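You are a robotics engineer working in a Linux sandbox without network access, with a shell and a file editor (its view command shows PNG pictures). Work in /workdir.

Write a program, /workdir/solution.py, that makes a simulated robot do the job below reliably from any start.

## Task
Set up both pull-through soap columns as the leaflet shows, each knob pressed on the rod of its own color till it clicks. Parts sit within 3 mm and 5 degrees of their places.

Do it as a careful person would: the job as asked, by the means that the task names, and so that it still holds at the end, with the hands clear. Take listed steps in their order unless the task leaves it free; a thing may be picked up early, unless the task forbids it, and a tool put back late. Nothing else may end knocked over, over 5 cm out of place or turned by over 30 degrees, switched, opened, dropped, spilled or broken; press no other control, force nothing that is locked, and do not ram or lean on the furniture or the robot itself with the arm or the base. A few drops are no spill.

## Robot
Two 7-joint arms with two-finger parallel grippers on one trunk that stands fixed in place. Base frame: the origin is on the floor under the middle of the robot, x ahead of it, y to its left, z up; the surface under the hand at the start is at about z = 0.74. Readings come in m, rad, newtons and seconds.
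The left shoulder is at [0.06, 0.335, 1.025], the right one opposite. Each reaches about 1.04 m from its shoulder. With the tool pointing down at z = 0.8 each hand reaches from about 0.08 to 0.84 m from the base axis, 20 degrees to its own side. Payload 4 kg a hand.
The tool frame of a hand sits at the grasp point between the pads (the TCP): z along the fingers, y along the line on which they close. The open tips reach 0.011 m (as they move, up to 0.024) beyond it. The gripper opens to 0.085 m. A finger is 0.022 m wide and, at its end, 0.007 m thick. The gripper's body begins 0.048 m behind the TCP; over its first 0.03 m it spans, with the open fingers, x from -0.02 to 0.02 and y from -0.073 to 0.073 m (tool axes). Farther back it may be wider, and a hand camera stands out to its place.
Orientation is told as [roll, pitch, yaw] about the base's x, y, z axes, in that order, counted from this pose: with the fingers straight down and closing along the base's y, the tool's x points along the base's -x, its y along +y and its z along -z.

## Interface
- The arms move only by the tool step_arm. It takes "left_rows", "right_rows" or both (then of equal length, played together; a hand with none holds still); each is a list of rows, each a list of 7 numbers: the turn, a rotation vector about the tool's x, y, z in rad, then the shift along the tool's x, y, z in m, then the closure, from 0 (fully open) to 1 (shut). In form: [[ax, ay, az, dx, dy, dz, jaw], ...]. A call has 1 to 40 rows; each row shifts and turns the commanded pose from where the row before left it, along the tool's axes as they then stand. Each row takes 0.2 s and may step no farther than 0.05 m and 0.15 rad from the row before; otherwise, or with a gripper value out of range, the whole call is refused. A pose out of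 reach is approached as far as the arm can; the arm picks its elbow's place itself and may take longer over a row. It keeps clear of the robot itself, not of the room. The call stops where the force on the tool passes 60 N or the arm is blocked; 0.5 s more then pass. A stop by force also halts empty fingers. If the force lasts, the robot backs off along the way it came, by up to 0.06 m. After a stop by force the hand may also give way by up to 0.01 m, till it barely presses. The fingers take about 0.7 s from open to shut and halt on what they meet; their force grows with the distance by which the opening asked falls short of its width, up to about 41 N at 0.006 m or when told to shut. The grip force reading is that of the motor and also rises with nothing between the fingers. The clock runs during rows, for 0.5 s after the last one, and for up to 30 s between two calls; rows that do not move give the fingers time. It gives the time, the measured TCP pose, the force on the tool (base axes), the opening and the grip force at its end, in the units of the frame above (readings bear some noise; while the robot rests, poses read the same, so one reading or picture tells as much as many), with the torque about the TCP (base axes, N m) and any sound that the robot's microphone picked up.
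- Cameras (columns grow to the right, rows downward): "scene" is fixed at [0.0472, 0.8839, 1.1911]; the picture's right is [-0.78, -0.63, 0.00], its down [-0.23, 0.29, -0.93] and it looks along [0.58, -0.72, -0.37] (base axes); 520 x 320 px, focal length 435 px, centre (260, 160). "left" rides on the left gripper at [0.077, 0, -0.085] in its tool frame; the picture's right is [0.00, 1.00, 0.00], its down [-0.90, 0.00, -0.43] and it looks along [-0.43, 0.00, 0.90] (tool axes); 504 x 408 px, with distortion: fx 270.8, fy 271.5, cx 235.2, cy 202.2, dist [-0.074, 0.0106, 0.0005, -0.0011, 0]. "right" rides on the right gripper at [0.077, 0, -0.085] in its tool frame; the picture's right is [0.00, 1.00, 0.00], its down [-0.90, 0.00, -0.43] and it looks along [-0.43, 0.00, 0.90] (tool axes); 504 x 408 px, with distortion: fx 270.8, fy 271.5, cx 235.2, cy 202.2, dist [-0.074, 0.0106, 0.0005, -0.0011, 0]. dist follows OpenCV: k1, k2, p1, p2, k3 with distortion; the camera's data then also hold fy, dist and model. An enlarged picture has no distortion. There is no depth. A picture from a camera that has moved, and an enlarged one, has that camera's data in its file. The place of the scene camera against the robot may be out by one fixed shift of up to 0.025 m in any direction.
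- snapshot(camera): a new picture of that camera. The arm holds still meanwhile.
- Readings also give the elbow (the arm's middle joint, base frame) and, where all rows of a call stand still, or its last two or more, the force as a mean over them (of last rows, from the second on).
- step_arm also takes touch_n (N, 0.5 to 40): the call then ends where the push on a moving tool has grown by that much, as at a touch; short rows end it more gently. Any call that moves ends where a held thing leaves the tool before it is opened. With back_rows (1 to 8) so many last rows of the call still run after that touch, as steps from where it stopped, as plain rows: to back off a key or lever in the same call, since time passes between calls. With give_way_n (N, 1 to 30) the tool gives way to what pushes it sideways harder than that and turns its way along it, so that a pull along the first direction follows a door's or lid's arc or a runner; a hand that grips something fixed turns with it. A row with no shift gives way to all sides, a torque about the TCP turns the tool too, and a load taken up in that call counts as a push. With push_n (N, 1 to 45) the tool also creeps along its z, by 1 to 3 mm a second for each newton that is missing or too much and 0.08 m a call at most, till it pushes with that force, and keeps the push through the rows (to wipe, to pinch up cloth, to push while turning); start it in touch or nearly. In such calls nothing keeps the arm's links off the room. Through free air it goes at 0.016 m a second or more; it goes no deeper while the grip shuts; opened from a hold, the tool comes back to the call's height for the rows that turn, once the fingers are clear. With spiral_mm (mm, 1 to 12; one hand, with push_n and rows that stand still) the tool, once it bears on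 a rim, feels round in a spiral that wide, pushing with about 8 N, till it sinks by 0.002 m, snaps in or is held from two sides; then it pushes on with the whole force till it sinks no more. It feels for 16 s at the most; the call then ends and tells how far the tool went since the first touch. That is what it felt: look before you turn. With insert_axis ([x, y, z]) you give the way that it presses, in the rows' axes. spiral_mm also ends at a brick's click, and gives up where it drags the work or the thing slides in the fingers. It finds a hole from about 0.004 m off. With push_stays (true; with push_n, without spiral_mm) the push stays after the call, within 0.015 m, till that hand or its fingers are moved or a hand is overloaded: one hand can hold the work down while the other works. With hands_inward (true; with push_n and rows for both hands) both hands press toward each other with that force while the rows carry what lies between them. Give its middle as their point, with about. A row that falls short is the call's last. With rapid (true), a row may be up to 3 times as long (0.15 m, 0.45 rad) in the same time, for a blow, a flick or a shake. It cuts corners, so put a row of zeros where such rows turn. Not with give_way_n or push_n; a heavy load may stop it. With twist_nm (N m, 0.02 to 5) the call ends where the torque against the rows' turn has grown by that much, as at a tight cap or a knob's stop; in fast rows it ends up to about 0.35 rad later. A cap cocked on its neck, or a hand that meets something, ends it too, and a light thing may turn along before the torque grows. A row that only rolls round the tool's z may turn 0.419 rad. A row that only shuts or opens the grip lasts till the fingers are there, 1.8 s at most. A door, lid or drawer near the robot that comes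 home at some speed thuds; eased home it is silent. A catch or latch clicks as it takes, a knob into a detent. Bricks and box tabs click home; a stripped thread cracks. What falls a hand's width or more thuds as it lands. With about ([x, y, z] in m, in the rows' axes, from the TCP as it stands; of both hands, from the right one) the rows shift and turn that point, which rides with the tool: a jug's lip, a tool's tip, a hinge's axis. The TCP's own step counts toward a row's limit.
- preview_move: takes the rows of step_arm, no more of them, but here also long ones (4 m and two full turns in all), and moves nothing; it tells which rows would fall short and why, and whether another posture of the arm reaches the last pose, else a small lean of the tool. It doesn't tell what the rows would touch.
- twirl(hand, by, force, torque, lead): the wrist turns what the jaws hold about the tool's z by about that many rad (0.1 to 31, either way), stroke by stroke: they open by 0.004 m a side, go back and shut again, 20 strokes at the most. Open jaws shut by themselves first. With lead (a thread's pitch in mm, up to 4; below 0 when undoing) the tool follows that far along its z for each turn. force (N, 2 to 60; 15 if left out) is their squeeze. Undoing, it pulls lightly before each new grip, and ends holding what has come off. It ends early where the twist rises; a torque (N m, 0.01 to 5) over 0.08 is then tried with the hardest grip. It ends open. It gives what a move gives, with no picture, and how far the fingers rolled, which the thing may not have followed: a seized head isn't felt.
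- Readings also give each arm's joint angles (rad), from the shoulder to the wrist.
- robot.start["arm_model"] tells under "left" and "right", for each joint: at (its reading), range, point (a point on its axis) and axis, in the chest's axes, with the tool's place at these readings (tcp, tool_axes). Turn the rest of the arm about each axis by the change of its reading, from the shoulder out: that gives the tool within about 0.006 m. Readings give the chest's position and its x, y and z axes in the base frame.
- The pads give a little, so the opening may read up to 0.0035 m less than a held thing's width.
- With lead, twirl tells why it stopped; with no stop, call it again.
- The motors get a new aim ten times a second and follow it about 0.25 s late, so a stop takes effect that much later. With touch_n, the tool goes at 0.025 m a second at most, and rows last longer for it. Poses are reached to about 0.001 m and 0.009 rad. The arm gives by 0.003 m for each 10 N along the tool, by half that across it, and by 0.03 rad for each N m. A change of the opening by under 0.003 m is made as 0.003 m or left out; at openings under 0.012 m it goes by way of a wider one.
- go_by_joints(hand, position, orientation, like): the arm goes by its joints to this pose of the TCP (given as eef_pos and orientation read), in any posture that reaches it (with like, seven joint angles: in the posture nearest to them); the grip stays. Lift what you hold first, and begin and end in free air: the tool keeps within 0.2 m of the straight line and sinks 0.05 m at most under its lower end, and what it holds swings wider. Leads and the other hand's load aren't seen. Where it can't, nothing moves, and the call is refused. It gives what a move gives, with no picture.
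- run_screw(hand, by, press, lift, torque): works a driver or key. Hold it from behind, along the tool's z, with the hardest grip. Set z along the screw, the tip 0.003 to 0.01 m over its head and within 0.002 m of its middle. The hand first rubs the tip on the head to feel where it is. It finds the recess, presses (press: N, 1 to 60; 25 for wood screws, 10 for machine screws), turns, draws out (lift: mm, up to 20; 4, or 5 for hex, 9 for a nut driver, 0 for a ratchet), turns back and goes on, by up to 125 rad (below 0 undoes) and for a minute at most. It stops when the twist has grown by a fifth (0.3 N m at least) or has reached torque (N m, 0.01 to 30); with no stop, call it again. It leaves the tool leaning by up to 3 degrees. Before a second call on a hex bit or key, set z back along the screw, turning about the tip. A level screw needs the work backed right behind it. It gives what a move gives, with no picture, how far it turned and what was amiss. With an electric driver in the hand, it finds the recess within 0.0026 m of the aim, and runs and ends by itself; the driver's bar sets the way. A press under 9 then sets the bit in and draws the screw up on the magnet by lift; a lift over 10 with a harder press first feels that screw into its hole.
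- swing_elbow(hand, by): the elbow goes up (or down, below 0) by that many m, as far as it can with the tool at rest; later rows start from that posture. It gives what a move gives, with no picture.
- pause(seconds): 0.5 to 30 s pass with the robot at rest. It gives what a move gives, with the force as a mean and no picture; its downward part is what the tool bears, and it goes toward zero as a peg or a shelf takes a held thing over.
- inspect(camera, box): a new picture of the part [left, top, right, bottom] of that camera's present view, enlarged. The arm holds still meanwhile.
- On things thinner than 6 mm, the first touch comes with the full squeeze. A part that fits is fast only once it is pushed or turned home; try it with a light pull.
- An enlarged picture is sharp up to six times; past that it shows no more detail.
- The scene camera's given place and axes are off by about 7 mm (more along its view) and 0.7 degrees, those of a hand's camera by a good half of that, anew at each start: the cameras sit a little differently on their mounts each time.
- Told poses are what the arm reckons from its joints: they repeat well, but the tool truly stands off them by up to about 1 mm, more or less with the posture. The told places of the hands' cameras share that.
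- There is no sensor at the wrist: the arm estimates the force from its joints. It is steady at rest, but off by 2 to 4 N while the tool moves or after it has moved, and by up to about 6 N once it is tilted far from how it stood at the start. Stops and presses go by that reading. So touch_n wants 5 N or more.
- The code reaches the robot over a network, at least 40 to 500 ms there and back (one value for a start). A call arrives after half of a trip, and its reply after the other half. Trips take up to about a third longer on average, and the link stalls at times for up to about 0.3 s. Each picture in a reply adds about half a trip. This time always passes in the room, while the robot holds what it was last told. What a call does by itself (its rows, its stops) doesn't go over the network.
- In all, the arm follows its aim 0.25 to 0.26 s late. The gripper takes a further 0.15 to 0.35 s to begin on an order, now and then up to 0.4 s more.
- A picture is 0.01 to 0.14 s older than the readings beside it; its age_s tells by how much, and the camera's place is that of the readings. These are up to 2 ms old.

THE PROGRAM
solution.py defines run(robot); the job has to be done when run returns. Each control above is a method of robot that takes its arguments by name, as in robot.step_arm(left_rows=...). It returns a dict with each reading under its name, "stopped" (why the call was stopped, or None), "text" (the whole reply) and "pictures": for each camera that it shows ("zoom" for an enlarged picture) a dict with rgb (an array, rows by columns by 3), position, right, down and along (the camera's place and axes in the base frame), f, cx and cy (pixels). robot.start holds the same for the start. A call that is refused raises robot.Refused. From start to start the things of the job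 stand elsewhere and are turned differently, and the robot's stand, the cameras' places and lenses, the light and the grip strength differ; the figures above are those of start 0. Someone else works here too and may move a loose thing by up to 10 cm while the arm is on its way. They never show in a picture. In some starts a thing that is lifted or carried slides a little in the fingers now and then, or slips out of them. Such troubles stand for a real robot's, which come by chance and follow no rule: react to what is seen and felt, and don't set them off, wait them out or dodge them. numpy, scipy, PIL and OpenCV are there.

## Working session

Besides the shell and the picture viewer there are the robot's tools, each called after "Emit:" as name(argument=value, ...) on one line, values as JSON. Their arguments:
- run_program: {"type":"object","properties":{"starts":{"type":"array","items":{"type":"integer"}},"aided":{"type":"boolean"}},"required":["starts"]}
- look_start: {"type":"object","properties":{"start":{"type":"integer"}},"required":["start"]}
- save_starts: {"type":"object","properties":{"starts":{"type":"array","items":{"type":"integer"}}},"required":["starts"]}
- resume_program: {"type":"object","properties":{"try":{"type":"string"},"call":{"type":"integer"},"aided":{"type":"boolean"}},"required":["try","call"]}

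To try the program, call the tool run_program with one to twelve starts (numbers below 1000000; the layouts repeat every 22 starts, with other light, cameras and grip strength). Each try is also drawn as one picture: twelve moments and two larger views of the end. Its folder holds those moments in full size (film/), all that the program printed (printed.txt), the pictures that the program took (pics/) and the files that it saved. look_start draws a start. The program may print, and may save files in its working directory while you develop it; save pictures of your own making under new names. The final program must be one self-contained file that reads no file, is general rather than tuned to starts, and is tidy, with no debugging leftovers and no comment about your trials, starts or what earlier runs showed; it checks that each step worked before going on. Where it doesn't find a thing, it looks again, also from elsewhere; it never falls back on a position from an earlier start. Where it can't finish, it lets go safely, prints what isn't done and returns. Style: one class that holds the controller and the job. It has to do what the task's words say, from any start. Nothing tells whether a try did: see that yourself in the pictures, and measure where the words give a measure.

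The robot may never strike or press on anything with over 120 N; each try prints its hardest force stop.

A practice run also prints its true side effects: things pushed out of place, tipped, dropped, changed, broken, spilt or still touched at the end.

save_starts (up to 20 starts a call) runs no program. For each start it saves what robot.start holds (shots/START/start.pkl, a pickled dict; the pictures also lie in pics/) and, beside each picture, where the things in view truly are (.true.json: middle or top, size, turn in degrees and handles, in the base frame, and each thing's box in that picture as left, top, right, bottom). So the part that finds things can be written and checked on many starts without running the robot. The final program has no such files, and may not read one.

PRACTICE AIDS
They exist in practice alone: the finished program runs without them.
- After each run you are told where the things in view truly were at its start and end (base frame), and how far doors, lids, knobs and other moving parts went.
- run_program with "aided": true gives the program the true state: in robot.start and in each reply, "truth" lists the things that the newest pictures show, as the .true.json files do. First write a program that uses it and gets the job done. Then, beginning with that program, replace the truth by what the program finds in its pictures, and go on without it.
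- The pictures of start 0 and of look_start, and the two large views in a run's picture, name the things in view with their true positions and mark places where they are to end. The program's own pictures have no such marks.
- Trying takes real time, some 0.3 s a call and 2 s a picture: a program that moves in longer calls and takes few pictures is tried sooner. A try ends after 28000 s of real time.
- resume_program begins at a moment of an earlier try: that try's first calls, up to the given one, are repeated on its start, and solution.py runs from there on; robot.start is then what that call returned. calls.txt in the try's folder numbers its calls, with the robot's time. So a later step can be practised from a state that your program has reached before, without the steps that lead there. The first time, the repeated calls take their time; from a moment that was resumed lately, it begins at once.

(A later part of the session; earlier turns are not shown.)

```bash
cd /workdir && sed -n 1,480p src/b_job.py
```

```text
# ---------------------------------------------------------------- the arms and the room that they need

DOWN = np.diag([-1.0, 1.0, -1.0])
FULL_OPENING = 0.085
CRUISE = TABLE + 0.19  # an empty hand travels no lower than this, above whatever may have been moved
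SURVEY_HEIGHT = TABLE + 0.29
WRIST_SOLIDS = [disc(42, -175, -95), disc(47, -330, -175), block(34, 22, -120, -72, x=73),
                block(26, 45, -185, -140, x=66), block(11, 25, -135, -88, x=-51)]


def tool_pose(state):
    """The pose for a state (x, y, z, lean about x, lean about y, heading)."""
    return frame(rotation([*state[3:5], 0]) @ rotation(UP * state[5]) @ DOWN, state[:3])


def bearing(arm, point):
    return np.arctan2(point[1] - arm.shoulder[1], point[0] - arm.shoulder[0])


def tool_state(arm, pose, roll=2.7):
    """The state for a pose, with the heading counted so that the wrist's roll is near the given one."""
    lean, outward = swing(-UP, pose[:3, 2]), bearing(arm, apply(pose, -0.309 * UP))
    heading = heading_of(rotation(-lean) @ pose[:3, :3] @ DOWN)
    middle = outward + arm.side * roll
    return np.array([*pose[:3, 3], *lean[:2], middle + wrapped(heading - middle)])


def strain(arm, pose):
    """How near the pose brings the arm to its limits: 0 is easy and 1 is out of reach."""
    upper, fore = 0.4208, 0.3143
    wrist = apply(pose, -0.309 * UP) - arm.shoulder
    distance = np.linalg.norm(wrist)
    slope = np.arcsin(wrist[2] / distance) - np.arccos(np.clip((fore ** 2 + distance ** 2 - upper ** 2) / (2 * fore * distance), -1, 1))
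    bend = np.arccos(np.clip((np.cos(slope) * unit(wrist * [1, 1, 0]) + np.sin(slope) * UP) @ pose[:3, 2], -1, 1))
    return max(ramp(distance, 0.68, 0.727), ramp(distance, 0.30, 0.255), ramp(bend, 1.8, 2.0))


def stance(arm, point, heading):
    """A pose with the TCP at the point, leaning outward no more than the reach asks for."""
    for lean in (0, 0.15, 0.3, 0.45):
        pose = tool_pose([*point, *(rotation(UP * bearing(arm, point)) @ [0, -lean, 0])[:2], heading])
        if strain(arm, pose) < 0.8:
            break
    return pose


def roll_of(arm, pose):
    return arm.side * (tool_state(arm, pose)[5] - bearing(arm, apply(pose, -0.309 * UP)))


@functools.lru_cache
def hand_cloud(*openings):
    """Points on the fingertips and on the rest of the hand at these openings, in the tool's frame."""
    fingers = [model(finger_solids(opening)).solids for opening in openings]
    return (surface(np.vstack([solids[:2] for solids in fingers]), 4 * MM),
            surface(np.vstack([solids[2:] for solids in fingers] + [model(WRIST_SOLIDS).solids]), 15 * MM))


def relief(things):
    """Height maps of the things, widened by 2, 8 and 16 mm."""
    heights = np.full(PLAN_SIZE, TABLE, np.float32)
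    pieces = [apply(thing.pose, corners(solid)) for thing in things for solid in thing.shape.solids]
    for piece in sorted(pieces, key=lambda piece: piece[:, 2].max()):
        cv2.fillConvexPoly(heights, cv2.convexHull(np.rint(to_cells(piece)[:, ::-1]).astype(np.int32)), piece[:, 2].max())
    tight, loose, wide = (cv2.dilate(heights, cv2.getStructuringElement(cv2.MORPH_ELLIPSE, (size, size))) for size in (3, 9, 17))
    return Record(tight=tight, loose=loose, wide=wide)


def look_up(plan, points):
    cells = np.clip(np.rint(to_cells(points)).astype(int), 0, np.array(PLAN_SIZE) - 1)
    return plan[cells[..., 0], cells[..., 1]]


def spread(poses, cloud):
    poses = np.asarray(poses)
    return cloud @ poses[:, :3, :3].transpose(0, 2, 1) + poses[:, None, :3, 3]


def clearance(poses, cloud, heights):
    """For each pose, the least height of the cloud's points over the map."""
    points = spread(poses, cloud)
    return (points[..., 2] - look_up(heights, points)).min(1)


def crowding(poses, openings, ground, least):
    """For each pose, a cost for how little room the hand has; infinite where it does not fit."""
    tips, rest = hand_cloud(*openings)
    fits = (clearance(poses, tips, ground.tight) > least) & (clearance(poses, rest, ground.loose) > 3 * MM)
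    cost = 0.6 * (clearance(poses, tips, ground.loose) < least) + 0.4 * (clearance(poses, rest, ground.wide) < 8 * MM)
    return np.where(fits, cost, np.inf)


def route(arm, start, end, cloud, ground, floor):
    """Three legs (up, across and down) between two states that keep the cloud off everything, or None."""
    span = (end - start)[:2]
    is_short = np.linalg.norm(span) < 0.06 and np.abs(end - start)[3:].max() < 0.4
    heights, margin = (ground.loose, 5 * MM) if is_short else (ground.wide, 14 * MM)
    share = np.linspace(0, 1, 4 + int(np.linalg.norm(span) / 0.01 + np.abs(end - start)[3:].max() / 0.1))
    options = []
    for bend in (0,) if is_short else (0, -0.07, 0.07, -0.14, 0.14):
        line = start + share[:, None] * (end - start)
        line[:, :2] += bend * np.sin(np.pi * share)[:, None] * unit(span[::-1] * [-1, 1])
        lack = margin - clearance([tool_pose(state) for state in line], cloud, heights)
        height = max([0 if is_short else floor, *(line[:, 2] + lack)[lack > 0]])
        line[:, 2] = np.interp(share, (0, 1), np.maximum((start[2], end[2]), height))
        if all(strain(arm, tool_pose(state)) < 1 for state in line[2::3]):
            options.append((line[:, 2].mean() + 0.25 * abs(bend), [np.array([start, line[0]]), line, np.array([line[-1], end])]))
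    return min(options, key=lambda option: option[0])[1] if options else None


def paced(states, shift, turn):
    """Poses along the states, eased at both ends, at most that shift and that turn apart."""
    steps = np.diff(states, axis=0)
    effort = np.r_[0, np.cumsum(np.maximum(np.linalg.norm(steps[:, :3], axis=1) / shift,
                                           (np.linalg.norm(steps[:, 3:5], axis=1) + abs(steps[:, 5])) / turn))]
    if effort[-1] < 1e-3:
        return []
    share = np.linspace(0, 1, int(1.3 * effort[-1]) + 2)[1:]
    share -= 0.3 * np.sin(2 * np.pi * share) / (2 * np.pi)
    return [tool_pose(np.array([np.interp(at * effort[-1], effort, column) for column in states.T])) for at in share]


def straight(start, end, shift):
    """Poses on the straight line to the end, at most that shift apart."""
    turn, way = rotation_vector(end[:3, :3] @ start[:3, :3].T), end[:3, 3] - start[:3, 3]
    count = 1 + int(max(np.linalg.norm(way) / shift, np.linalg.norm(turn) / 0.1))
    return [nudged(start, np.r_[way, turn] * (index + 1) / count, start[:3, 3]) for index in range(count)]


def as_rows(start, poses, jaw):
    steps = [inverse(before) @ after for before, after in zip([start, *poses], poses)]
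    return [[*map(float, rotation_vector(step[:3, :3])), *map(float, step[:3, 3]), float(jaw)] for step in steps]


def apart(one, other):
    """The distance and the angle between two poses."""
    return np.linalg.norm(one[:3, 3] - other[:3, 3]), np.linalg.norm(rotation_vector(one[:3, :3] @ other[:3, :3].T))


# ---------------------------------------------------------------- the job

# In mm. width: between the pads; tips, top: the lowest and the highest place for the pads on the standing part;
# waists: how far from its end the pads begin on the fallen part; axis: the height of the lying part's axis.
# Over the stand's foot, seat: where the part's foot ends; entries: where it first meets a hole or a pin, and of
# which part. slack: how far the fingertips pass down beside what carries the part; aside: a step back to see past it.
HANDLING = {
    'cup': Record(width=59.4, tips=10, top=20, waists=[2.5], axis=29.7,
                  seat=17, entries=[(24, None)], slack=0, aside=0),
    'yoke': Record(width=24.1, tips=1.8, top=9, waists=[], axis=0,
                   seat=66, entries=[(75, None)], slack=6, aside=0),
    'tube': Record(width=51.6, tips=66, top=90, waists=[50, 34, 66], axis=25.8,
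                   seat=21, entries=[(75, 'yoke'), (37, None)], slack=0, aside=0),
    'rod': Record(width=8, tips=101, top=126, waists=[50, 32, 68], axis=13,
                  seat=21, entries=[(111, 'tube')], slack=0, aside=30),
    'guide': Record(width=56, tips=4.5, top=15, waists=[2.5], axis=28,
                    seat=105, entries=[(147, 'rod'), (111, 'tube')], slack=8, aside=45),
    'knob': Record(width=25, tips=5, top=17, waists=[2.5], axis=12.5,
                   seat=137, entries=[(147, 'rod')], slack=0, aside=20),
}
# The angles between the hand and the part's axis, in degrees, for each way in which a part may rest.
LEANS = {'upright': (0, 12, 22, 30), 'lying': (50, 58, 66, 90), 'inverted': (130, 140, 148)}
WAYS = {'yoke': ['upright'], 'tube': ['upright', 'lying'], 'rod': ['upright', 'lying']}
ATTEMPTS = 12
POCKET = 64 * MM

# The leaflet's order: (part, colour, pocket), where pocket 1 is the left one.
ORDER = [('cup', 'orange', -1), ('cup', 'orange', 1), ('yoke', 'black', 0), ('tube', None, 1), ('tube', None, -1),
         ('rod', 'teal', -1), ('rod', 'pink', 1), ('guide', 'white', 1), ('guide', 'white', -1),
         ('knob', 'teal', -1), ('knob', 'pink', 1)]

# How far a pose may be off: sideways, in height, in tilt and in heading.
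DOUBT = {'leaflet': (0.012, 0.002, 0.004, 0.05), 'stand': (0.006, 0.001, 0.002, 0.05),
         'board': (0.008, 0.0003, 0.001, 0.05), 'ring': (0.003, 0.0005, 0.001, 0.01)}
LOOSE_DOUBT = (0.004, 0.003, 0.13, 0.06)
FALLEN_DOUBT = (0.007, 0.014, 0.25, 0.1)
SEATED_DOUBT = (0.0015, 0.0006, 0.008, 0.02)
FOUND, CONVINCING = 0.38, 0.62  # matches at which a thing counts as seen, and as seen beyond doubt


def grips(part):
    """Ways to hold the part, the best first; hold is the tool's pose in the part's frame."""
    facts, way, options = HANDLING[part.kind], way_of(part.pose), []
    for degrees, sign, more, room in itertools.product(LEANS[way], (1, -1), (0, 2, 4), (17, 9)):
        lean = np.radians(degrees)
        axes, corner = rotation([0, sign * lean, 0]) @ DOWN, 11 * np.sin(lean)
        across = max(-7, 2.5 + 11 * abs(np.cos(lean)) - facts.axis)
        if way == 'upright':
            height = facts.tips + more + corner
            tips = [(min(0, height - facts.top) / 2 * np.tan(lean), height)] * int((lean > 0 or sign > 0) and facts.tips + more < facts.top - 4)
        elif way == 'lying':
            tips = [(min(across + 2.5 * more, facts.width / 8 - 3.5), waist + corner) for waist in facts.waists]
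        else:
            tips = [(across, part.shape.hull[:, 2].max() / MM - waist - more - corner) for waist in facts.waists]
        for index, (x, z) in enumerate(tips):
            hold = frame(axes, np.array([sign * x, 0, z]) * MM - axes[:, 2] * fingertip(facts.width * MM))
            cost = (2.5 * lean if way == 'upright' else 0.4 * index) + 0.25 * more + 0.7 * (room < 10)
            options.append(Record(cost=cost, hold=hold, opening=(facts.width + room) * MM, family=(degrees, sign, index)))
    return sorted(options, key=lambda option: option.cost)


def spun(shape, pose, hold, tool):
    """The tool's poses for the shape at that pose, turned about its axis; the first is the one nearest to the tool."""
    if way_of(pose) == 'lying':
        first, count = np.arctan2(pose[2, 1], pose[2, 0]), 2
    elif shape.is_round:
        wanted = pose[:3, :3].T @ tool[:3, 1]
        first, count = np.arctan2(wanted[1], wanted[0]) - np.arctan2(hold[1, 1], hold[0, 1]), 24
    else:
        first, count = 0, 2
    return [pose @ frame(rotation(UP * (first + index * 2 * np.pi / count))) @ hold for index in range(count)]


def approach_of(pose):
    return pose[:3, 2] if way_of(pose) == 'upright' else UP


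class ColumnSetup:
    """Drives the arms, keeps track of the things on the table and works through the leaflet."""

    def __init__(self, robot):
        self.robot, self.readings, self.heard = robot, dict(robot.start), ''
        self.arms = [self.new_arm('left', 1), self.new_arm('right', -1)]
        self.leaflet, self.stand = new_thing('leaflet', 'white'), new_thing('stand', 'brown')
        self.steps = [Record(kind=kind, colour=colour, pocket=pocket, part=None, done=False, clicked=False)
                      for kind, colour, pocket in ORDER]
        parts = [new_thing(kind, colour) for kind, colour, _ in ORDER]
        self.things = [self.leaflet, self.stand, *(new_thing('board', 'tan') for _ in range(2)),
                       *(part for part in parts if part.colour), *(new_thing('ring', 'brown') for _ in range(2)),
                       *(part for part in parts if not part.colour)]
        self.table, self.surveys, self.is_stale = None, 0, True

    def new_arm(self, name, side):
        arm = Record(name=name, side=side, shoulder=np.array([0.06, 0.335 * side, 1.025]), lens=self.readings['pictures'][name],
                     mount=None, gray=None, jaw=0.0, load=None, hold=None, goal=None, heading=0.0, mishaps=0, is_parked=False)
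        arm.aim = self.tool(arm)
        arm.camera = inverse(arm.aim) @ new_view(arm.lens, name, []).told
        return arm

    # ------------------------------------------------------------ moving

    def tool(self, arm):
        axes = Rotation.from_euler('xyz', self.readings[arm.name + '_orientation']).as_matrix() @ DOWN
        return frame(axes, self.readings[arm.name + '_eef_pos'])

    def opening(self, arm):
        return float(np.clip(self.readings[arm.name + '_width'], 0, FULL_OPENING))

    def state(self, arm):
        return tool_state(arm, arm.aim, 2.9 - self.readings[arm.name + '_joint angles'][6])

    def drive(self, arm, poses, **options):
        """Plays the poses and keeps track of the commanded pose. Returns why it stopped early, if it did."""
        arm.is_parked = False
        for first in range(0, len(poses), 40):
            batch = poses[first:first + 40]
            reply = self.robot.step_arm(**{arm.name + '_rows': as_rows(arm.aim, batch, arm.jaw)}, **options)
            self.readings.update(reply)
            self.heard += reply['text']
            tool, aim = self.tool(arm), batch[-1]
            distance, angle = apart(tool, aim)
            shift = (tool - aim)[:3, 3] * (1 if reply['stopped'] or distance > 2.5 * MM else 0.25)
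            turn = rotation_vector(tool[:3, :3] @ aim[:3, :3].T) * (1 if angle > 0.04 else 0.2)
            arm.aim = nudged(aim, np.r_[shift, turn], aim[:3, 3])
            if arm.load:
                arm.load.pose = tool @ inverse(arm.hold)
                self.check_load(arm, reply['stopped'])
            if reply['stopped'] or distance > 0.015 or angle > 0.1:
                return reply['stopped'] or 'the pose is out of reach'
        return None

    def check_load(self, arm, was_stopped):
        if was_stopped and 'as was asked' not in was_stopped:
            self.readings.update(self.robot.pause(seconds=1.0))
        if not self.is_gripping(arm, arm.load):
            part, arm.load = arm.load, None
            part.pose = None
            raise RuntimeError(f'the {part.kind} slipped out of the {arm.name} hand')

    def is_gripping(self, arm, part):
        return -4.5 < self.opening(arm) / MM - HANDLING[part.kind].width < 2.5

    def set_opening(self, arm, opening):
        arm.jaw = float(np.clip(1 - opening / FULL_OPENING, 0, 1))

    def cloud(self, arm, openings, load=None, hold=None):
        tips, rest = hand_cloud(*(round(opening, 3) for opening in openings))
        carried = [apply(inverse(hold), surface(load.shape.solids, 8 * MM))] if load else []
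        return np.vstack([tips[::3], rest, *carried])

    def move(self, arm, goal, floor=CRUISE):
        """Takes the hand to the goal, over and around whatever is in the way."""
        openings = [self.opening(arm)] + ([] if arm.load else [FULL_OPENING * (1 - arm.jaw)])
        cloud, ground = self.cloud(arm, openings, arm.load, arm.hold), relief(self.others())
        legs = route(arm, self.state(arm), tool_state(arm, goal), cloud, ground, 0 if arm.load else floor)
        if legs is None:
            raise RuntimeError(f'there is no free way for the {arm.name} hand')
        poses = []
        for leg in legs:
            part = paced(leg, 0.035 if arm.load else 0.045, 0.14)
            poses += part + part[-1:]
        stopped = self.drive(arm, poses or [goal])
        if stopped:
            raise RuntimeError(f'the {arm.name} hand was stopped: {stopped}')
        if apart(self.tool(arm), goal)[0] > 2.5 * MM:
            self.drive(arm, straight(arm.aim, goal, 0.01) + [goal])

    def slide(self, arm, shift, step=0.02):
        return self.drive(arm, straight(arm.aim, shifted(arm.aim, shift), step))

    def park(self, arm):
        if not arm.is_parked:
            self.set_opening(arm, FULL_OPENING)
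            self.move(arm, tool_pose([0.35, 0.45 * arm.side, SURVEY_HEIGHT + 0.02, 0, 0, 0.85 * arm.side]),
                      CRUISE if self.surveys else SURVEY_HEIGHT)
            arm.is_parked = True

    def take_turn(self, arm):
        for other in self.arms:
            if other is not arm:
                self.park(other)

    def can_follow(self, arm, goals):
        """Whether the robot itself expects to reach these poses one after the other."""
        states = [self.state(arm)] + [tool_state(arm, goal) for goal in goals]
        poses = [pose for leg in zip(states, states[1:]) for pose in paced(np.array(leg), 0.6, 1.4)]
        try:
            return 'every row is in reach' in self.robot.preview_move(**{arm.name + '_rows': as_rows(arm.aim, poses, arm.jaw)})['text']
        except self.robot.Refused:
            return True

    # ------------------------------------------------------------ looking

    def others(self, thing=None):
        """The things that stand on the table at known places, but for this one."""
        return [other for other in self.things
                if other.pose is not None and not among(other, [thing, *(arm.load for arm in self.arms)])]

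    def seated(self):
        return [step.part for step in self.steps if step.done]

    def loose_parts(self):
        return [thing for thing in self.things if thing.kind in PARTS and not among(thing, self.seated())]

    def nearer_arm(self, point):
        return self.arms[int(point[1] < 0)]

    def look(self, arm, around=(), margin=0.012, box=None):
        """A picture from the hand's camera: the whole view, or enlarged around these things."""
        tool, lens = self.tool(arm), arm.lens
        size = np.array(lens['rgb'].shape[1::-1])
        if around:
            local = apply(inverse(tool @ arm.camera), np.vstack([apply(thing.pose, thing.shape.hull) for thing in around]))
            rays = np.clip(local[:, :2] / np.maximum(local[:, 2:], 0.02), -1.2, 1.2)
            pixels = lens['f'] * rays * (1 + lens['dist'][0] * (rays ** 2).sum(1))[:, None] + [lens['cx'], lens['cy']]
            extent = np.ptp(pixels, axis=0) + 2 * margin * lens['f'] / max(0.05, local[:, 2].min())
            extent = size * np.clip((extent / size).max(), 0.2, 1)
            corner = np.clip((pixels.min(0) + pixels.max(0) - extent) / 2, 0, size - extent)
            box = [*corner, *(corner + extent)]
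        picture = self.robot.inspect(camera=arm.name, box=[int(edge) for edge in box or [0, 0, *size]])['pictures']['zoom']
        blockers = [new_thing('hand', None, tool, model(finger_solids(self.opening(arm))))]
        view = new_view(picture, arm.name, blockers + ([moved(arm.load, arm.load.pose)] if arm.load else []))
        self.calibrate_view(arm, view)
        return view

    @staticmethod
    def calibrate_view(arm, view):
        view.gray, view.camera = arm.gray, view.told if arm.mount is None else view.told @ arm.mount

    def adopt(self, thing, found):
        """Takes over a fitted pose; what sits on the stand goes along with it."""
        pose = found.pose
        if thing is self.stand:
            wanted = np.pi / 2 if thing.pose is None else heading_of(thing.pose)
            if abs(wrapped(heading_of(pose) - wanted)) > np.pi / 2:
                pose = pose @ frame(rotation(UP * np.pi))
            for part in self.seated():
                part.pose = pose @ inverse(thing.pose) @ part.pose
        elif thing.kind in ('tube', 'yoke'):
            outward = unit((centre_of(found) - self.nearer_arm(centre_of(found)).shoulder) * [1, 1, 0])
            if pose[:3, 2] @ (UP - 0.5 * outward) < -0.05:
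                pose = pose @ frame(rotation([np.pi, 0, 0]), 2 * thing.shape.centre)
        thing.pose, thing.match = pose, found.match

    def sightings(self, thing, views, others, way):
        """Fits of the thing, resting on the table in that way, at the likeliest places in the views."""
        views = [unexplained(view, [self.table, *others]) for view in views]
        wide = views if thing.kind == 'tube' else [view for view in views if view.f < 300] or views
        poses = candidates(thing, way, wide, lies_over(self.table, plan_points(TABLE), 0.012),
                           TABLE + 4 * MM * (thing.kind in PARTS), 7 if thing.kind == 'tube' else 3)
        return self.likely_fits(thing, poses, views, others, DOUBT.get(thing.kind, LOOSE_DOUBT))

    def sightings_on_stand(self, part, views):
        """Fits of a part that may have fallen onto the stand or against it."""
        others = self.others(part)
        views = [unexplained(view, [self.table, *(other for other in others if not among(other, [self.stand, *self.seated()]))])
                 for view in views if view.f > 300]
        region = lies_over(self.stand, plan_points(TABLE), -0.05)
        poses = [pose for way in WAYS.get(part.kind, LEANS) for rise in (12, 36, 70, 112)
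                 for pose in candidates(part, way, views, region, TABLE + rise * MM, 2)]
        seats = [self.seat(step) for step in self.steps if step.kind == part.kind and not step.done]
        return (self.likely_fits(part, poses, views, others, FALLEN_DOUBT)
                + self.likely_fits(part, seats, views, others, LOOSE_DOUBT))

    def likely_fits(self, thing, poses, views, others, doubt):
        guesses = [moved(thing, pose) for pose in poses]
        fits = [fit(guess, clearest(guess, views, others, 3), others, doubt) for guess in guesses]
        return [found for found in fits if found.match > FOUND and self.is_possible(found, others)]

    def is_possible(self, thing, others):
        """Whether the part would rest on something, outside of its like."""
        if thing.kind not in PARTS:
            return True
        hull = apply(thing.pose, thing.shape.hull)
        below = clearance([np.eye(4)], hull, relief(others).loose)[0]
        return (hull[:, 2].min() > TABLE - 6 * MM and below < 8 * MM and lies_over(self.table, centre_of(thing))
                and all(gap(thing, other) > 0.03 for other in others if other.kind == thing.kind))

    def find(self, thing, views, is_thorough=False):
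        """Searches the views for the thing, however it rests. Returns the best fit, or None."""
        others, fits = self.others(thing), []
        for way in WAYS.get(thing.kind, LEANS) if thing.kind in PARTS else ['upright']:
            fits += self.sightings(thing, views, others, way)
            if fits and likeliest(fits).match > (0.5 if thing.kind == 'tube' else CONVINCING):
                return likeliest(fits)
        if is_thorough and thing.kind in PARTS and self.stand.pose is not None:
            fits += self.sightings_on_stand(thing, views)
        return likeliest(fits)

    def survey(self):
        """Looks over the whole table with both hands and finds every thing that is not on the stand."""
        views, shift = {}, 0.035 * np.array([(0, 0), (1, 1), (-1, -1), (1, -1), (-1, 1)][self.surveys % 5])
        for arm in self.arms:
            self.take_turn(arm)
            self.set_opening(arm, FULL_OPENING)
            views[arm.name] = []
            for x, y in np.array([(0.42, 0.16), (0.62, 0.18), (0.61, 0.38), (0.38, 0.37)]) + shift:
                place = [x, y * arm.side, SURVEY_HEIGHT]
                self.move(arm, tool_pose([*place, 0, 0, bearing(arm, place) + 0.4 * arm.side]), SURVEY_HEIGHT)
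                views[arm.name] += [self.look(arm, box=box) for box in (None, (0, 30, 280, 257), (200, 30, 480, 257))]
            if arm.gray is None:
                arm.gray = table_gray(views[arm.name])
        self.surveys += 1
        for arm in self.arms[::-1]:
            for view in views[arm.name]:
                self.calibrate_view(arm, view)
        self.table = table_top(sum(views.values(), []))
        for arm in self.arms[::-1]:
            if arm.mount is None:
                self.place_things([self.leaflet, self.stand], sum(views.values(), []), keep=True)
                views[arm.name] += self.calibrate(arm)
                for view in views[arm.name]:
                    self.calibrate_view(arm, view)
        things, views = [thing for thing in self.things if not among(thing, self.seated())], sum(views.values(), [])
        self.table, checked = table_top(views), []
        for _ in range(3):
            self.place_things(things, views)
            things = [thing for thing in things if thing.kind in PARTS and (thing.pose is None or thing.match < CONVINCING - 0.1)]
            unsure = [thing for thing in things if thing.pose is not None and all(gap(thing, other) > 0.02 for other in checked)]
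            if not unsure:
                break
            for thing in unsure:
                checked.append(moved(thing, thing.pose))
                spot = new_thing('spot', None, frame(origin=centre_of(thing)), model([disc(45, -20, 45)]))
                views.append(self.look(self.reach_over(centre_of(thing)), [spot, thing]))
        for part in self.loose_parts():
            if part.pose is not None:
                others = self.others(part)
                self.adopt(part, self.at_rest(part, clearest(part, views, others, 3), others))
        self.is_stale = self.surveys < 3 and any(part.pose is None for part in self.loose_parts())

    def reach_over(self, point):
        """Brings the nearer hand straight over the point, and returns its arm."""
        arm = self.nearer_arm(point)
        self.take_turn(arm)
        self.move(arm, stance(arm, [*point[:2], CRUISE + 0.02], bearing(arm, point) + 0.6 * arm.side))
        return arm

    def place_things(self, things, views, keep=False):
```

```bash
cd /workdir && sed -n 481,960p src/b_job.py
```

```text
        """Confirms the things that are where they were, then searches for the rest."""
        missing = []
        for thing in things:
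            if thing.pose is not None and not keep:
                others = self.others(thing)
                guess = moved(thing, thing.pose if thing.kind in PARTS else levelled(thing.pose))
                found = fit(guess, clearest(guess, views, others, 3), others, DOUBT.get(thing.kind, LOOSE_DOUBT))
                if found.match > FOUND + 0.1:
                    self.adopt(thing, found)
                    continue
            if thing.pose is None or not keep:
                missing.append(thing)
        for thing in missing:
            if thing.kind in PARTS:
                thing.pose = None
        for thing in missing:
            found = self.find(thing, views, self.surveys > 1)
            if found:
                self.adopt(thing, found)

    def calibrate(self, arm):
        """Finds how the camera sits on the hand, from views of the stand from all sides."""
        if self.stand.pose is None:
            raise RuntimeError('the stand was not found')
        self.take_turn(arm)
        centre, ground, views = centre_of(self.stand), relief(self.others()), []
        outward = bearing(arm, centre)
        for roll, out, across in ((0.45, 0.0, 0.0), (1.8, 0.3, 0.0), (3.3, 0.45, 0.0), (4.7, 0.15, 0.25)):
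            for distance, more in itertools.product((0.30, 0.34, 0.38), (0, 0.15, 0.3)):
                lean = rotation(UP * outward) @ [across * arm.side, -out - more, 0]
                pose = tool_pose([0, 0, 0, *lean[:2], outward + arm.side * roll])
                pose = shifted(pose, centre - apply(pose @ arm.camera, UP * distance))
                if (pose[2, 3] > CRUISE - 0.01 and strain(arm, pose) < 0.9
                        and clearance([pose], hand_cloud(FULL_OPENING)[1], ground.wide)[0] > 0.025 and self.can_follow(arm, [pose])):
                    self.move(arm, pose)
                    views.append(self.look(arm, [self.stand], 0.025))
                    break
        fits = [(fit(self.stand, [view], [self.leaflet] * (self.leaflet.pose is not None), (0.007, 0.007, 0.01, 0.05)), view) for view in views]
        fits = [(found, trace(found, view, [])) for found, view in fits if found.match > CONVINCING]
        if len(fits) < 3:
            self.stand.pose = None
            raise RuntimeError('the stand was not seen well enough to calibrate on')
        arm.mount, self.stand.pose = mount_correction(self.stand, fits)
        return views

    def refresh(self, view, skip):
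        """Follows up any loose part that the view should show and does not."""
        for part in self.loose_parts():
            if among(part, self.others(skip)):
                others = self.others(part)
                seen = trace(part, view, others)
                match = fit(part, [view], others, LOOSE_DOUBT).match if seen and seen.share > 0.5 else 1
                found = self.find(part, [view]) if match < FOUND else None
                if found and found.match > FOUND + 0.1 and gap(found, part) < 0.14:
                    self.adopt(part, found)
                elif match < FOUND / 2:
                    self.is_stale = True

    def measure(self, part, views):
        """The best fit of a loose part near its known place."""
        others, part = self.others(part), by_edges(part)
        best = fit(part, views, others, LOOSE_DOUBT)
        if best.match < CONVINCING + 0.1 or part.kind == 'knob':
            best = likeliest([best] + [fit(guess, views, others, LOOSE_DOUBT) for guess in other_attitudes(part)])
        return self.at_rest(best, views, others)

    @staticmethod
    def at_rest(found, views, others):
        """The fit of a part that rests on the table or a board, if that agrees with the views; else the free fit."""
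        rest = settled(found, [other for other in others if other.kind == 'board'])
        if gap(rest, found) < 0.012:
            rest = fit(rest, views, others, (0.002, 0.001, 0.004 + 0.1 * min(0.3, np.sin(tilt_of(rest.pose))), 0.03))
            if rest.match > found.match - 0.08:
                return rest
        return found

    def locate(self, arm, part):
        """Finds the part from above, also where someone has moved it."""
        whole, close = self.look(arm), self.look(arm, [part], 0.02)
        self.refresh(whole, part)
        found = self.measure(part, [close])
        if found.match < FOUND + 0.05:
            found = self.find(part, [whole])
        if not found:
            part.pose = None
            raise RuntimeError(f'the {part.kind} is no longer where it was')
        self.adopt(part, found)

    def locate_stand(self, view):
        others = self.others(self.stand)
        found = fit(moved(self.stand, levelled(self.stand.pose)), [view], others, (0.003, 0.001, 0.002, 0.02))
        if found.match < FOUND + 0.1:
            found = likeliest(self.sightings(self.stand, [view], [other for other in others if not among(other, self.seated())], 'upright'))
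        if not found:
            raise RuntimeError('the stand is no longer where it was')
        self.adopt(self.stand, found)

    def measure_load(self, arm):
        """Finds how the part sits in the fingers."""
        part, tool = arm.load, self.tool(arm)
        view = self.look(arm, [part], 0.012)
        view.blockers = view.blockers[:1]
        guess, doubt = by_edges(part), (0.002, 0.002, 0.04, 0.03)
        best = fit(guess, [view], [], doubt)
        if best.match < CONVINCING:
            grip = apply(tool, UP * (fingertip(self.opening(arm)) - 6 * MM))
            slips = [nudged(guess.pose, np.r_[-UP * drop, tool[:3, 1] * angle], grip)
                     for angle in (-0.36, -0.24, -0.12, 0, 0.12, 0.24, 0.36) for drop in (0, 5 * MM, 10 * MM)]
            slipped = likeliest([fit(moved(guess, pose), [view], [], doubt) for pose in slips])
            best = slipped if slipped.match > best.match + 0.08 else best
        if best.match > FOUND:
            part.pose, arm.hold = best.pose, inverse(best.pose) @ tool

    # ------------------------------------------------------------ planning

    def seat(self, step):
        return self.stand.pose @ frame(origin=(step.pocket * POCKET, 0, HANDLING[step.kind].seat * MM))

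    def free_spots(self, part, way):
        """Flat, free places where the part can rest in that way, near it and within reach of both arms."""
        heights, cloud, goals = relief(self.others(part)).tight, surface(part.shape.solids, 0.012), []
        is_flat = (heights == cv2.dilate(heights, None)) & (heights < TABLE + 7 * MM) & lies_over(self.table, plan_points(TABLE))
        room = cv2.distanceTransform(is_flat.astype(np.uint8), cv2.DIST_L2, 5) * CELL
        points = lattice(np.arange(0.3, 0.67, 0.02), np.arange(-0.44, 0.45, 0.02), [0])
        points[:, 2] = look_up(heights, points)
        turns = [0] if part.shape.is_round and way == 'upright' else [0, 1, -1]
        for turn in turns:
            poses = [resting(part.shape, rotation(UP * (bearing(self.nearer_arm(point), point) + np.pi + 1.4 * turn))
                             @ rotation([0, resting_tilt(part.kind, way), 0]), point) for point in points]
            margins = look_up(room, spread(poses, cloud)).min(1)
            costs = (np.linalg.norm(points[:, :2] - [0.45, 0], axis=1) + 0.5 * np.linalg.norm((points - part.pose[:3, 3])[:, :2], axis=1)
                     + 0.3 * abs(turn) + 0.3 * ramp(margins, 0.035, 0.01) + np.where(margins > 0.01, 0, np.inf))
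            for _ in range(6):
                best = costs.argmin()
                if np.isfinite(costs[best]):
                    goals.append(Record(pose=poses[best], rise=0.02, step=None, cost=costs[best], slack=0))
                costs[np.linalg.norm(points - points[best], axis=1) < 0.1] = np.inf
        return goals

    def seat_goal(self, step):
        facts = HANDLING[step.kind]
        return Record(pose=self.seat(step), rise=(facts.entries[0][0] - facts.seat + 16) * MM, step=step, cost=0,
                      slack=facts.slack * MM)

    def goals(self, part, step):
        """Where the part may go next, in order of preference: to its seat, onto its foot, or onto its side."""
        way = way_of(part.pose)
        if way == 'upright':
            yield [self.seat_goal(step)]
        if way != 'inverted':
            yield self.free_spots(part, 'upright')
        if way != 'upright':
            ground = relief(self.others(part))
            yield [goal for goal in self.free_spots(part, 'lying') if self.can_be_stood_up(moved(part, goal.pose), ground)]

    def can_be_stood_up(self, part, ground):
        grip = next(grip for grip in grips(part) if grip.family == (LEANS['lying'][1], 1, 0))
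        return self.pickings(self.nearer_arm(part.pose[:3, 3]), part, grip, ground)[1].min() < 2

    def pose_costs(self, arm, poses, room, ceiling):
        """The cost of working at each pose, given the cost of the room there; the arm must also reach the ceiling."""
        costs = np.array(room, float)
        for index in np.nonzero(np.isfinite(costs))[0]:
            pose = poses[index]
            roll, effort = roll_of(arm, pose), max(strain(arm, shifted(pose, UP * rise)) for rise in (0, max(0, ceiling - pose[2, 3])))
            lean = tilt_of(pose @ frame(DOWN))
            usable = effort < 1 and 0.3 < roll < 5.15 and lean < 1.35
            costs[index] += 1.2 * effort ** 2 + 0.6 * lean + 0.3 * ramp(roll, 0.6, 0.3) if usable else np.inf
        return costs

    def pickings(self, arm, part, grip, ground):
        """The tool's poses that take the part with this grip, and their costs."""
        poses, openings = spun(part.shape, part.pose, grip.hold, arm.aim), (HANDLING[part.kind].width * MM, grip.opening)
        room = np.maximum(*(crowding([shifted(pose, approach_of(part.pose) * rise) for pose in poses], openings, ground, MM)
                            for rise in (0, 0.03)))
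        return poses, grip.cost + self.pose_costs(arm, poses, room, CRUISE) + 0.5 * (arm.side * part.pose[1, 3] < 0)

    def placings(self, arm, part, hold, goal, ground, least):
        """The tool's poses that put the part at the goal, and their costs."""
        width = HANDLING[part.kind].width * MM
        poses = spun(part.shape, goal.pose, hold, arm.aim)
        room = crowding(poses, (width, width + 12 * MM), ground, least - goal.slack)
        return poses, goal.cost + self.pose_costs(arm, poses, room, max(CRUISE, poses[0][2, 3] + goal.rise))

    def plans(self, part, goals, inertia):
        """Ways to take the part to one of the goals, the cheapest first; inertia favours the hand's present turn."""
        ground, plans, served = relief(self.others(part)), [], set()
        for grip, arm in itertools.product(grips(part), self.arms):
            if (grip.family, arm.name) in served or sum(plan.cost < grip.cost + 1 for plan in plans) >= 6:
                continue
            picks, pick_costs = self.pickings(arm, part, grip, ground)
            if not np.isfinite(pick_costs).any():
                continue
            states = np.array([tool_state(arm, pick) for pick in picks])
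            pick_costs += abs(states - self.state(arm))[:, 3:].sum(1) * (0.08 + inertia) + 2 * inertia * arm.is_parked
            options = []
            for goal in goals:
                places, place_costs = self.placings(arm, part, grip.hold, goal, ground, 0.5 * MM)
                options += [(place, cost, goal) for place, cost in zip(places, place_costs) if np.isfinite(cost)]
            if options or len(goals) > 1:
                served.add((grip.family, arm.name))
            if not options:
                continue
            turns = abs(states[:, 5:] - [tool_state(arm, place)[5] for place, _, _ in options])
            costs = pick_costs[:, None] + [cost for _, cost, _ in options] + 0.1 * turns
            for _ in range(2):
                first, second = np.unravel_index(costs.argmin(), costs.shape)
                if np.isfinite(costs[first, second]):
                    plans.append(Record(cost=costs[first, second], arm=arm, pick=picks[first], place=options[second][0],
                                        goal=options[second][2], opening=grip.opening, hold=grip.hold))
                costs[abs(states[:, 5] - states[first, 5]) < 0.6] = np.inf
        return sorted(plans, key=lambda plan: plan.cost)

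    def plan(self, part, step, inertia):
        """The best way to take the part toward its seat that the robot can follow, or None."""
        ground, width = relief(self.others(part)), HANDLING[part.kind].width * MM
        for goals in self.goals(part, step):
            for plan in self.plans(part, goals, inertia)[:12]:
                arm, above = plan.arm, shifted(plan.place, UP * plan.goal.rise)
                legs = route(arm, tool_state(arm, plan.pick), tool_state(arm, above), self.cloud(arm, [width], part, plan.hold), ground, 0)
                if legs:
                    self.take_turn(arm)
                    way = [shifted(plan.pick, UP * 0.06), plan.pick, tool_pose(legs[1][0]), tool_pose(legs[1][-1]), plan.place]
                    if self.can_follow(arm, way):
                        return plan
        return None

    def placing(self, arm, goal):
        """The tool's pose that puts the held part at the goal, as the part now sits in the fingers."""
        poses, costs = self.placings(arm, arm.load, arm.hold, goal, relief(self.others()), (-2 if goal.step else -12) * MM)
        costs += 0.6 * abs(np.array([tool_state(arm, pose)[5] for pose in poses]) - arm.heading)
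        if not np.isfinite(costs.min()):
            raise RuntimeError(f'the {arm.load.kind} cannot be put down as it is held')
        arm.heading = tool_state(arm, poses[costs.argmin()])[5]
        return poses[costs.argmin()]

    # ------------------------------------------------------------ handling

    def fetch(self, part, step):
        """Grips the part and lifts it. Returns the arm that holds it."""
        for looks in range(7):
            plan = self.plan(part, step, 0.3 * looks ** 2)
            if not plan and looks:
                raise RuntimeError(f'no hand can take the {part.kind} from where it is')
            if not plan:
                self.locate(self.reach_over(centre_of(part)), part)
                continue
            arm, approach, facts = plan.arm, approach_of(part.pose), HANDLING[part.kind]
            rise = (22 + (facts.top - facts.tips if way_of(part.pose) == 'upright' else facts.width / 2 + 12)) * MM
            hover = shifted(plan.pick, approach * rise)
            distance, angle = apart(self.tool(arm), hover)
            self.set_opening(arm, plan.opening)
            if looks > 1 and distance < 0.008 and angle < 0.15:
                break
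            if looks and np.linalg.norm((self.tool(arm) - hover)[:2, 3]) < 0.06:
                self.move(arm, hover, 0)
            else:
                high = shifted(hover, UP * max(0.02, CRUISE - hover[2, 3]))
                self.move(arm, high if way_of(part.pose) == 'upright' else stance(arm, high[:3, 3], tool_state(arm, high)[5]))
            self.locate(arm, part)
        else:
            raise RuntimeError(f'the {part.kind} was not seen at the same place twice')
        near = shifted(plan.pick, approach * (rise - 0.012))
        self.drive(arm, straight(arm.aim, near, 0.008))
        lag = (self.tool(arm) - arm.aim)[:3, 3]
        late = shifted(plan.pick, approach * 0.004 - lag)
        self.drive(arm, straight(arm.aim, late, 0.005) + straight(late, shifted(plan.pick, -lag), 0.002), touch_n=8)
        if apart(self.tool(arm), plan.pick)[0] > 3.5 * MM:
            raise RuntimeError(f'the fingers met something on their way to the {part.kind}')
        self.set_opening(arm, 0)
        self.drive(arm, [arm.aim])
        if not self.is_gripping(arm, part):
            self.set_opening(arm, plan.opening)
            self.drive(arm, [arm.aim])
            raise RuntimeError(f'the {part.kind} is not in the grip')
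        arm.load, arm.hold, arm.goal, arm.mishaps = part, plan.hold, plan.goal, 0
        arm.heading = tool_state(arm, plan.place)[5]
        self.slide(arm, UP * 0.025, 0.009)
        return arm

    def release(self, arm, rise):
        """Lets go of the load and draws the hand off upward."""
        part, arm.load = arm.load, None
        self.set_opening(arm, HANDLING[part.kind].width * MM + 12 * MM)
        self.drive(arm, [arm.aim])
        self.slide(arm, UP * rise, 0.015)

    def set_down(self, arm, goal):
        """Puts the load down on a free spot."""
        self.move(arm, shifted(self.placing(arm, goal), UP * goal.rise))
        self.measure_load(arm)
        place = self.placing(arm, goal)
        self.move(arm, shifted(place, UP * 0.012))
        self.drive(arm, straight(arm.aim, shifted(place, -UP * 0.004), 0.0015), touch_n=6)
        arm.load.pose = goal.pose
        self.release(arm, 0.06)

    def put_aside(self, arm):
        """Puts the load down where that is easiest; after each mishap it tries the next spot."""
        part, ground = arm.load, relief(self.others())
        options = [(self.placings(arm, part, arm.hold, goal, ground, -12 * MM)[1].min() + (way == 'lying'), goal)
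                   for way in WAYS.get(part.kind, ('upright', 'lying')) for goal in self.free_spots(part, way)]
        goals = [goal for cost, goal in sorted(options, key=lambda option: option[0]) if np.isfinite(cost)]
        if not goals:
            raise RuntimeError(f'there is no free spot for the {part.kind}')
        self.set_down(arm, goals[max(0, arm.mishaps - 2) % len(goals)])

    def lower_and_release(self, arm):
        """Lowers the load onto whatever is below it."""
        self.drive(arm, straight(arm.aim, shifted(arm.aim, UP * (TABLE - arm.aim[2, 3])), 0.004), touch_n=6)
        self.release(arm, 0.06)

    def entries(self, arm, step):
        """The points at which the part's foot meets the parts that take it, the highest first."""
        facts, points = HANDLING[step.kind], []
        for height, kind in facts.entries:
            point = apply(self.stand.pose, [step.pocket * POCKET, 0, height * MM])
            host = next((other for other in self.steps if other.kind == kind and other.pocket in (0, step.pocket)), None)
            if host:
                guess = new_thing('rod top' if kind == 'rod' else kind, None, self.seat(host))
                top = new_thing('top', None, frame(origin=point), model([disc(36 if kind != 'rod' else 14, -25, 0)]))
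                found = fit(guess, [self.look(arm, [top], 0.006)], self.others(host.part), SEATED_DOUBT)
                if found.match > FOUND + 0.1:
                    point[:2] = apply(found.pose, apply(inverse(guess.pose), point))[:2]
            points.append(point)
        return points

    def insert(self, arm, step):
        """Lowers the held part into its seat by sight and by feel, and lets go of it there."""
        part, facts = arm.load, HANDLING[step.kind]
        for _ in range(3):
            goal = self.seat_goal(step)
            above = shifted(self.placing(arm, goal), UP * goal.rise)
            aside = shifted(above, -unit(above[:3, 0] * [1, 1, 0]) * facts.aside * MM)
            is_free = strain(arm, aside) < 1 and clearance([aside], self.cloud(arm, [facts.width * MM], part, arm.hold), relief(self.others()).loose)[0] > 6 * MM
            self.move(arm, aside if is_free else above)
            whole = self.look(arm)
            self.locate_stand(whole)
            self.measure_load(arm)
            if apart(self.seat(step), goal.pose)[0] < 0.01 and apart(self.placing(arm, goal), above)[1] < 0.25:
                break
        entries, goal = self.entries(arm, step), self.seat_goal(step)
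        place = self.placing(arm, goal)

        def tool_at(point, rise):
            return shifted(place, point + UP * rise - goal.pose[:3, 3])

        self.move(arm, tool_at(entries[0], 0.016))
        self.drive(arm, straight(arm.aim, tool_at(entries[0], 0.005), 0.004))
        lag = ((self.tool(arm) - arm.aim) @ inverse(arm.hold))[:3, 3] * [1, 1, 0]
        way = [tool_at(point - lag, rise) for point in entries for rise in (0.004, -0.003)]
        bottom = np.array([*entries[-1][:2], goal.pose[2, 3]]) - lag
        if entries[-1][2] - bottom[2] > 0.01:
            way.append(tool_at(bottom, 0.003))
        way.append(tool_at(bottom, -0.006))
        self.heard = ''
        for force in (8, 12, 16):
            poses = []
            for end in way:
                start = poses[-1] if poses else arm.aim
                if end[2, 3] < start[2, 3]:
                    poses += straight(start, end, 0.0045 if start[2, 3] - end[2, 3] > 0.012 else 0.0015)
            self.drive(arm, poses, touch_n=force)
            if part.pose[2, 3] - goal.pose[2, 3] < 3.2 * MM or step.kind == 'knob' and part.pose[2, 3] < entries[0][2] - 5 * MM:
                break
        else:
            height = part.pose[2, 3]
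            self.slide(arm, UP * (entries[0][2] + 0.016 - height), 0.008)
            raise RuntimeError(f'the {part.kind} stuck {(height - goal.pose[2, 3]) / MM:.0f} mm above its seat')
        if step.kind == 'knob':
            for force in (15, 25):
                if not self.has_clicked():
                    self.drive(arm, straight(arm.aim, shifted(tool_at(bottom, 0), -UP * force * 0.4 * MM), 0.001), touch_n=force)
            step.clicked = self.has_clicked()
            self.slide(arm, UP * 0.002)
        self.release(arm, (facts.top - facts.tips + 45) * MM + 0.025 * (step.kind == 'guide'))

    def has_clicked(self):
        return 'snap' in self.heard or 'click' in self.heard

    def press(self, arm, step):
        """Presses the knob that sits on its rod home with the shut fingers."""
        top = apply(self.seat(step), UP * 0.022)
        touch = stance(arm, top, self.state(arm)[5])
        touch = shifted(touch, -touch[:3, 2] * fingertip(0))
        self.set_opening(arm, 0)
        self.move(arm, shifted(touch, UP * 0.04), 0)
        self.drive(arm, straight(arm.aim, shifted(touch, UP * 0.015), 0.005))
        self.heard = ''
        self.drive(arm, straight(arm.aim, shifted(touch, -UP * 0.018), 0.001), touch_n=38)
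        step.clicked = self.has_clicked()
        self.slide(arm, UP * 0.045, 0.01)
        self.set_opening(arm, 0.04)
        self.drive(arm, [arm.aim])
        if not step.clicked:
            raise RuntimeError('the knob did not click')

    def is_at_seat(self, step, pose, slack=1.0):
        top = UP * HANDLING[step.kind].top * MM
        return (np.linalg.norm(apply(pose, top) - apply(self.seat(step), top)) < 4.5 * MM * slack
                and tilt_of(pose) < np.radians(5) * slack)

    def confirm(self, arm, step):
        """Looks whether the part sits in its place."""
        part = step.part
        whole = self.look(arm)
        part.pose = self.seat(step)
        self.locate_stand(whole)
        self.refresh(whole, part)
        part.pose = self.seat(step)
        guess = moved(part, part.pose)
        guess.colour = None
        found = fit(guess, [self.look(arm, [part], 0.01)], self.others(part), (0.0015, 0.002, 0.02, 0.02))
        if found.match < FOUND or not self.is_at_seat(step, found.pose):
            raise RuntimeError(f'the {part.kind} does not sit in its place')
        step.done = True

    def choose_part(self, step):
        """The part for the step: of two alike, the one that is at the seat already or else the one on its side."""
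        parts = [part for part in self.loose_parts() if (part.kind, part.colour) == (step.kind, step.colour)]
        if self.is_stale or self.stand.pose is None or all(part.pose is None for part in parts):
            self.survey()
        parts = [part for part in parts if part.pose is not None]
        if not parts:
            raise RuntimeError(f'the {step.kind} was not found')
        return max(parts, key=lambda part: step.pocket * part.pose[1, 3] + 10 * self.is_at_seat(step, part.pose, 3))

    def advance(self, step):
        """Takes the step's part one move further: to its seat, or to a better place to start from."""
        arm = next((arm for arm in self.arms if arm.load), None)
        if arm and arm.mishaps > 1:
            self.put_aside(arm)
            return
        if not arm:
            part = step.part = step.part if step.clicked else self.choose_part(step)
            if step.clicked or self.is_at_seat(step, part.pose, 3 if step.kind == 'knob' else 1):
                arm = self.reach_over(self.seat(step)[:3, 3])
            else:
                arm = self.fetch(part, step)
        if arm.load and not arm.goal.step:
            self.set_down(arm, arm.goal)
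            return
        if arm.load:
            self.insert(arm, step)
        if step.kind == 'knob' and not step.clicked:
            self.press(arm, step)
        self.confirm(arm, step)

    def attempt(self, action, subject):
        """Carries out the action. After a mishap the empty hands draw off upward, and the table is due for a survey."""
        try:
            action(subject)
        except (RuntimeError, self.robot.Refused) as mishap:
            print(f'Mishap: {mishap}.')
            self.is_stale = True
            for arm in self.arms:
                arm.mishaps += 1
                if not arm.load and arm.aim[2, 3] < CRUISE:
                    self.slide(arm, UP * min(0.08, CRUISE - arm.aim[2, 3]), 0.015)

    def run(self):
        for step in self.steps:
            for _ in range(ATTEMPTS):
                if not step.done:
                    self.attempt(self.advance, step)
            if not step.done:
                break
        for arm in self.arms:
            for action in (self.put_aside, self.lower_and_release):
                if arm.load:
                    self.attempt(action, arm)
            self.attempt(self.park, arm)
        left = [' '.join(filter(None, (step.colour, step.kind))) for step in self.steps if not step.done]
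        print(f'Not done: {", ".join(left)}.' if left else 'Both columns are set up.')


def run(robot):
    ColumnSetup(robot).run()
```

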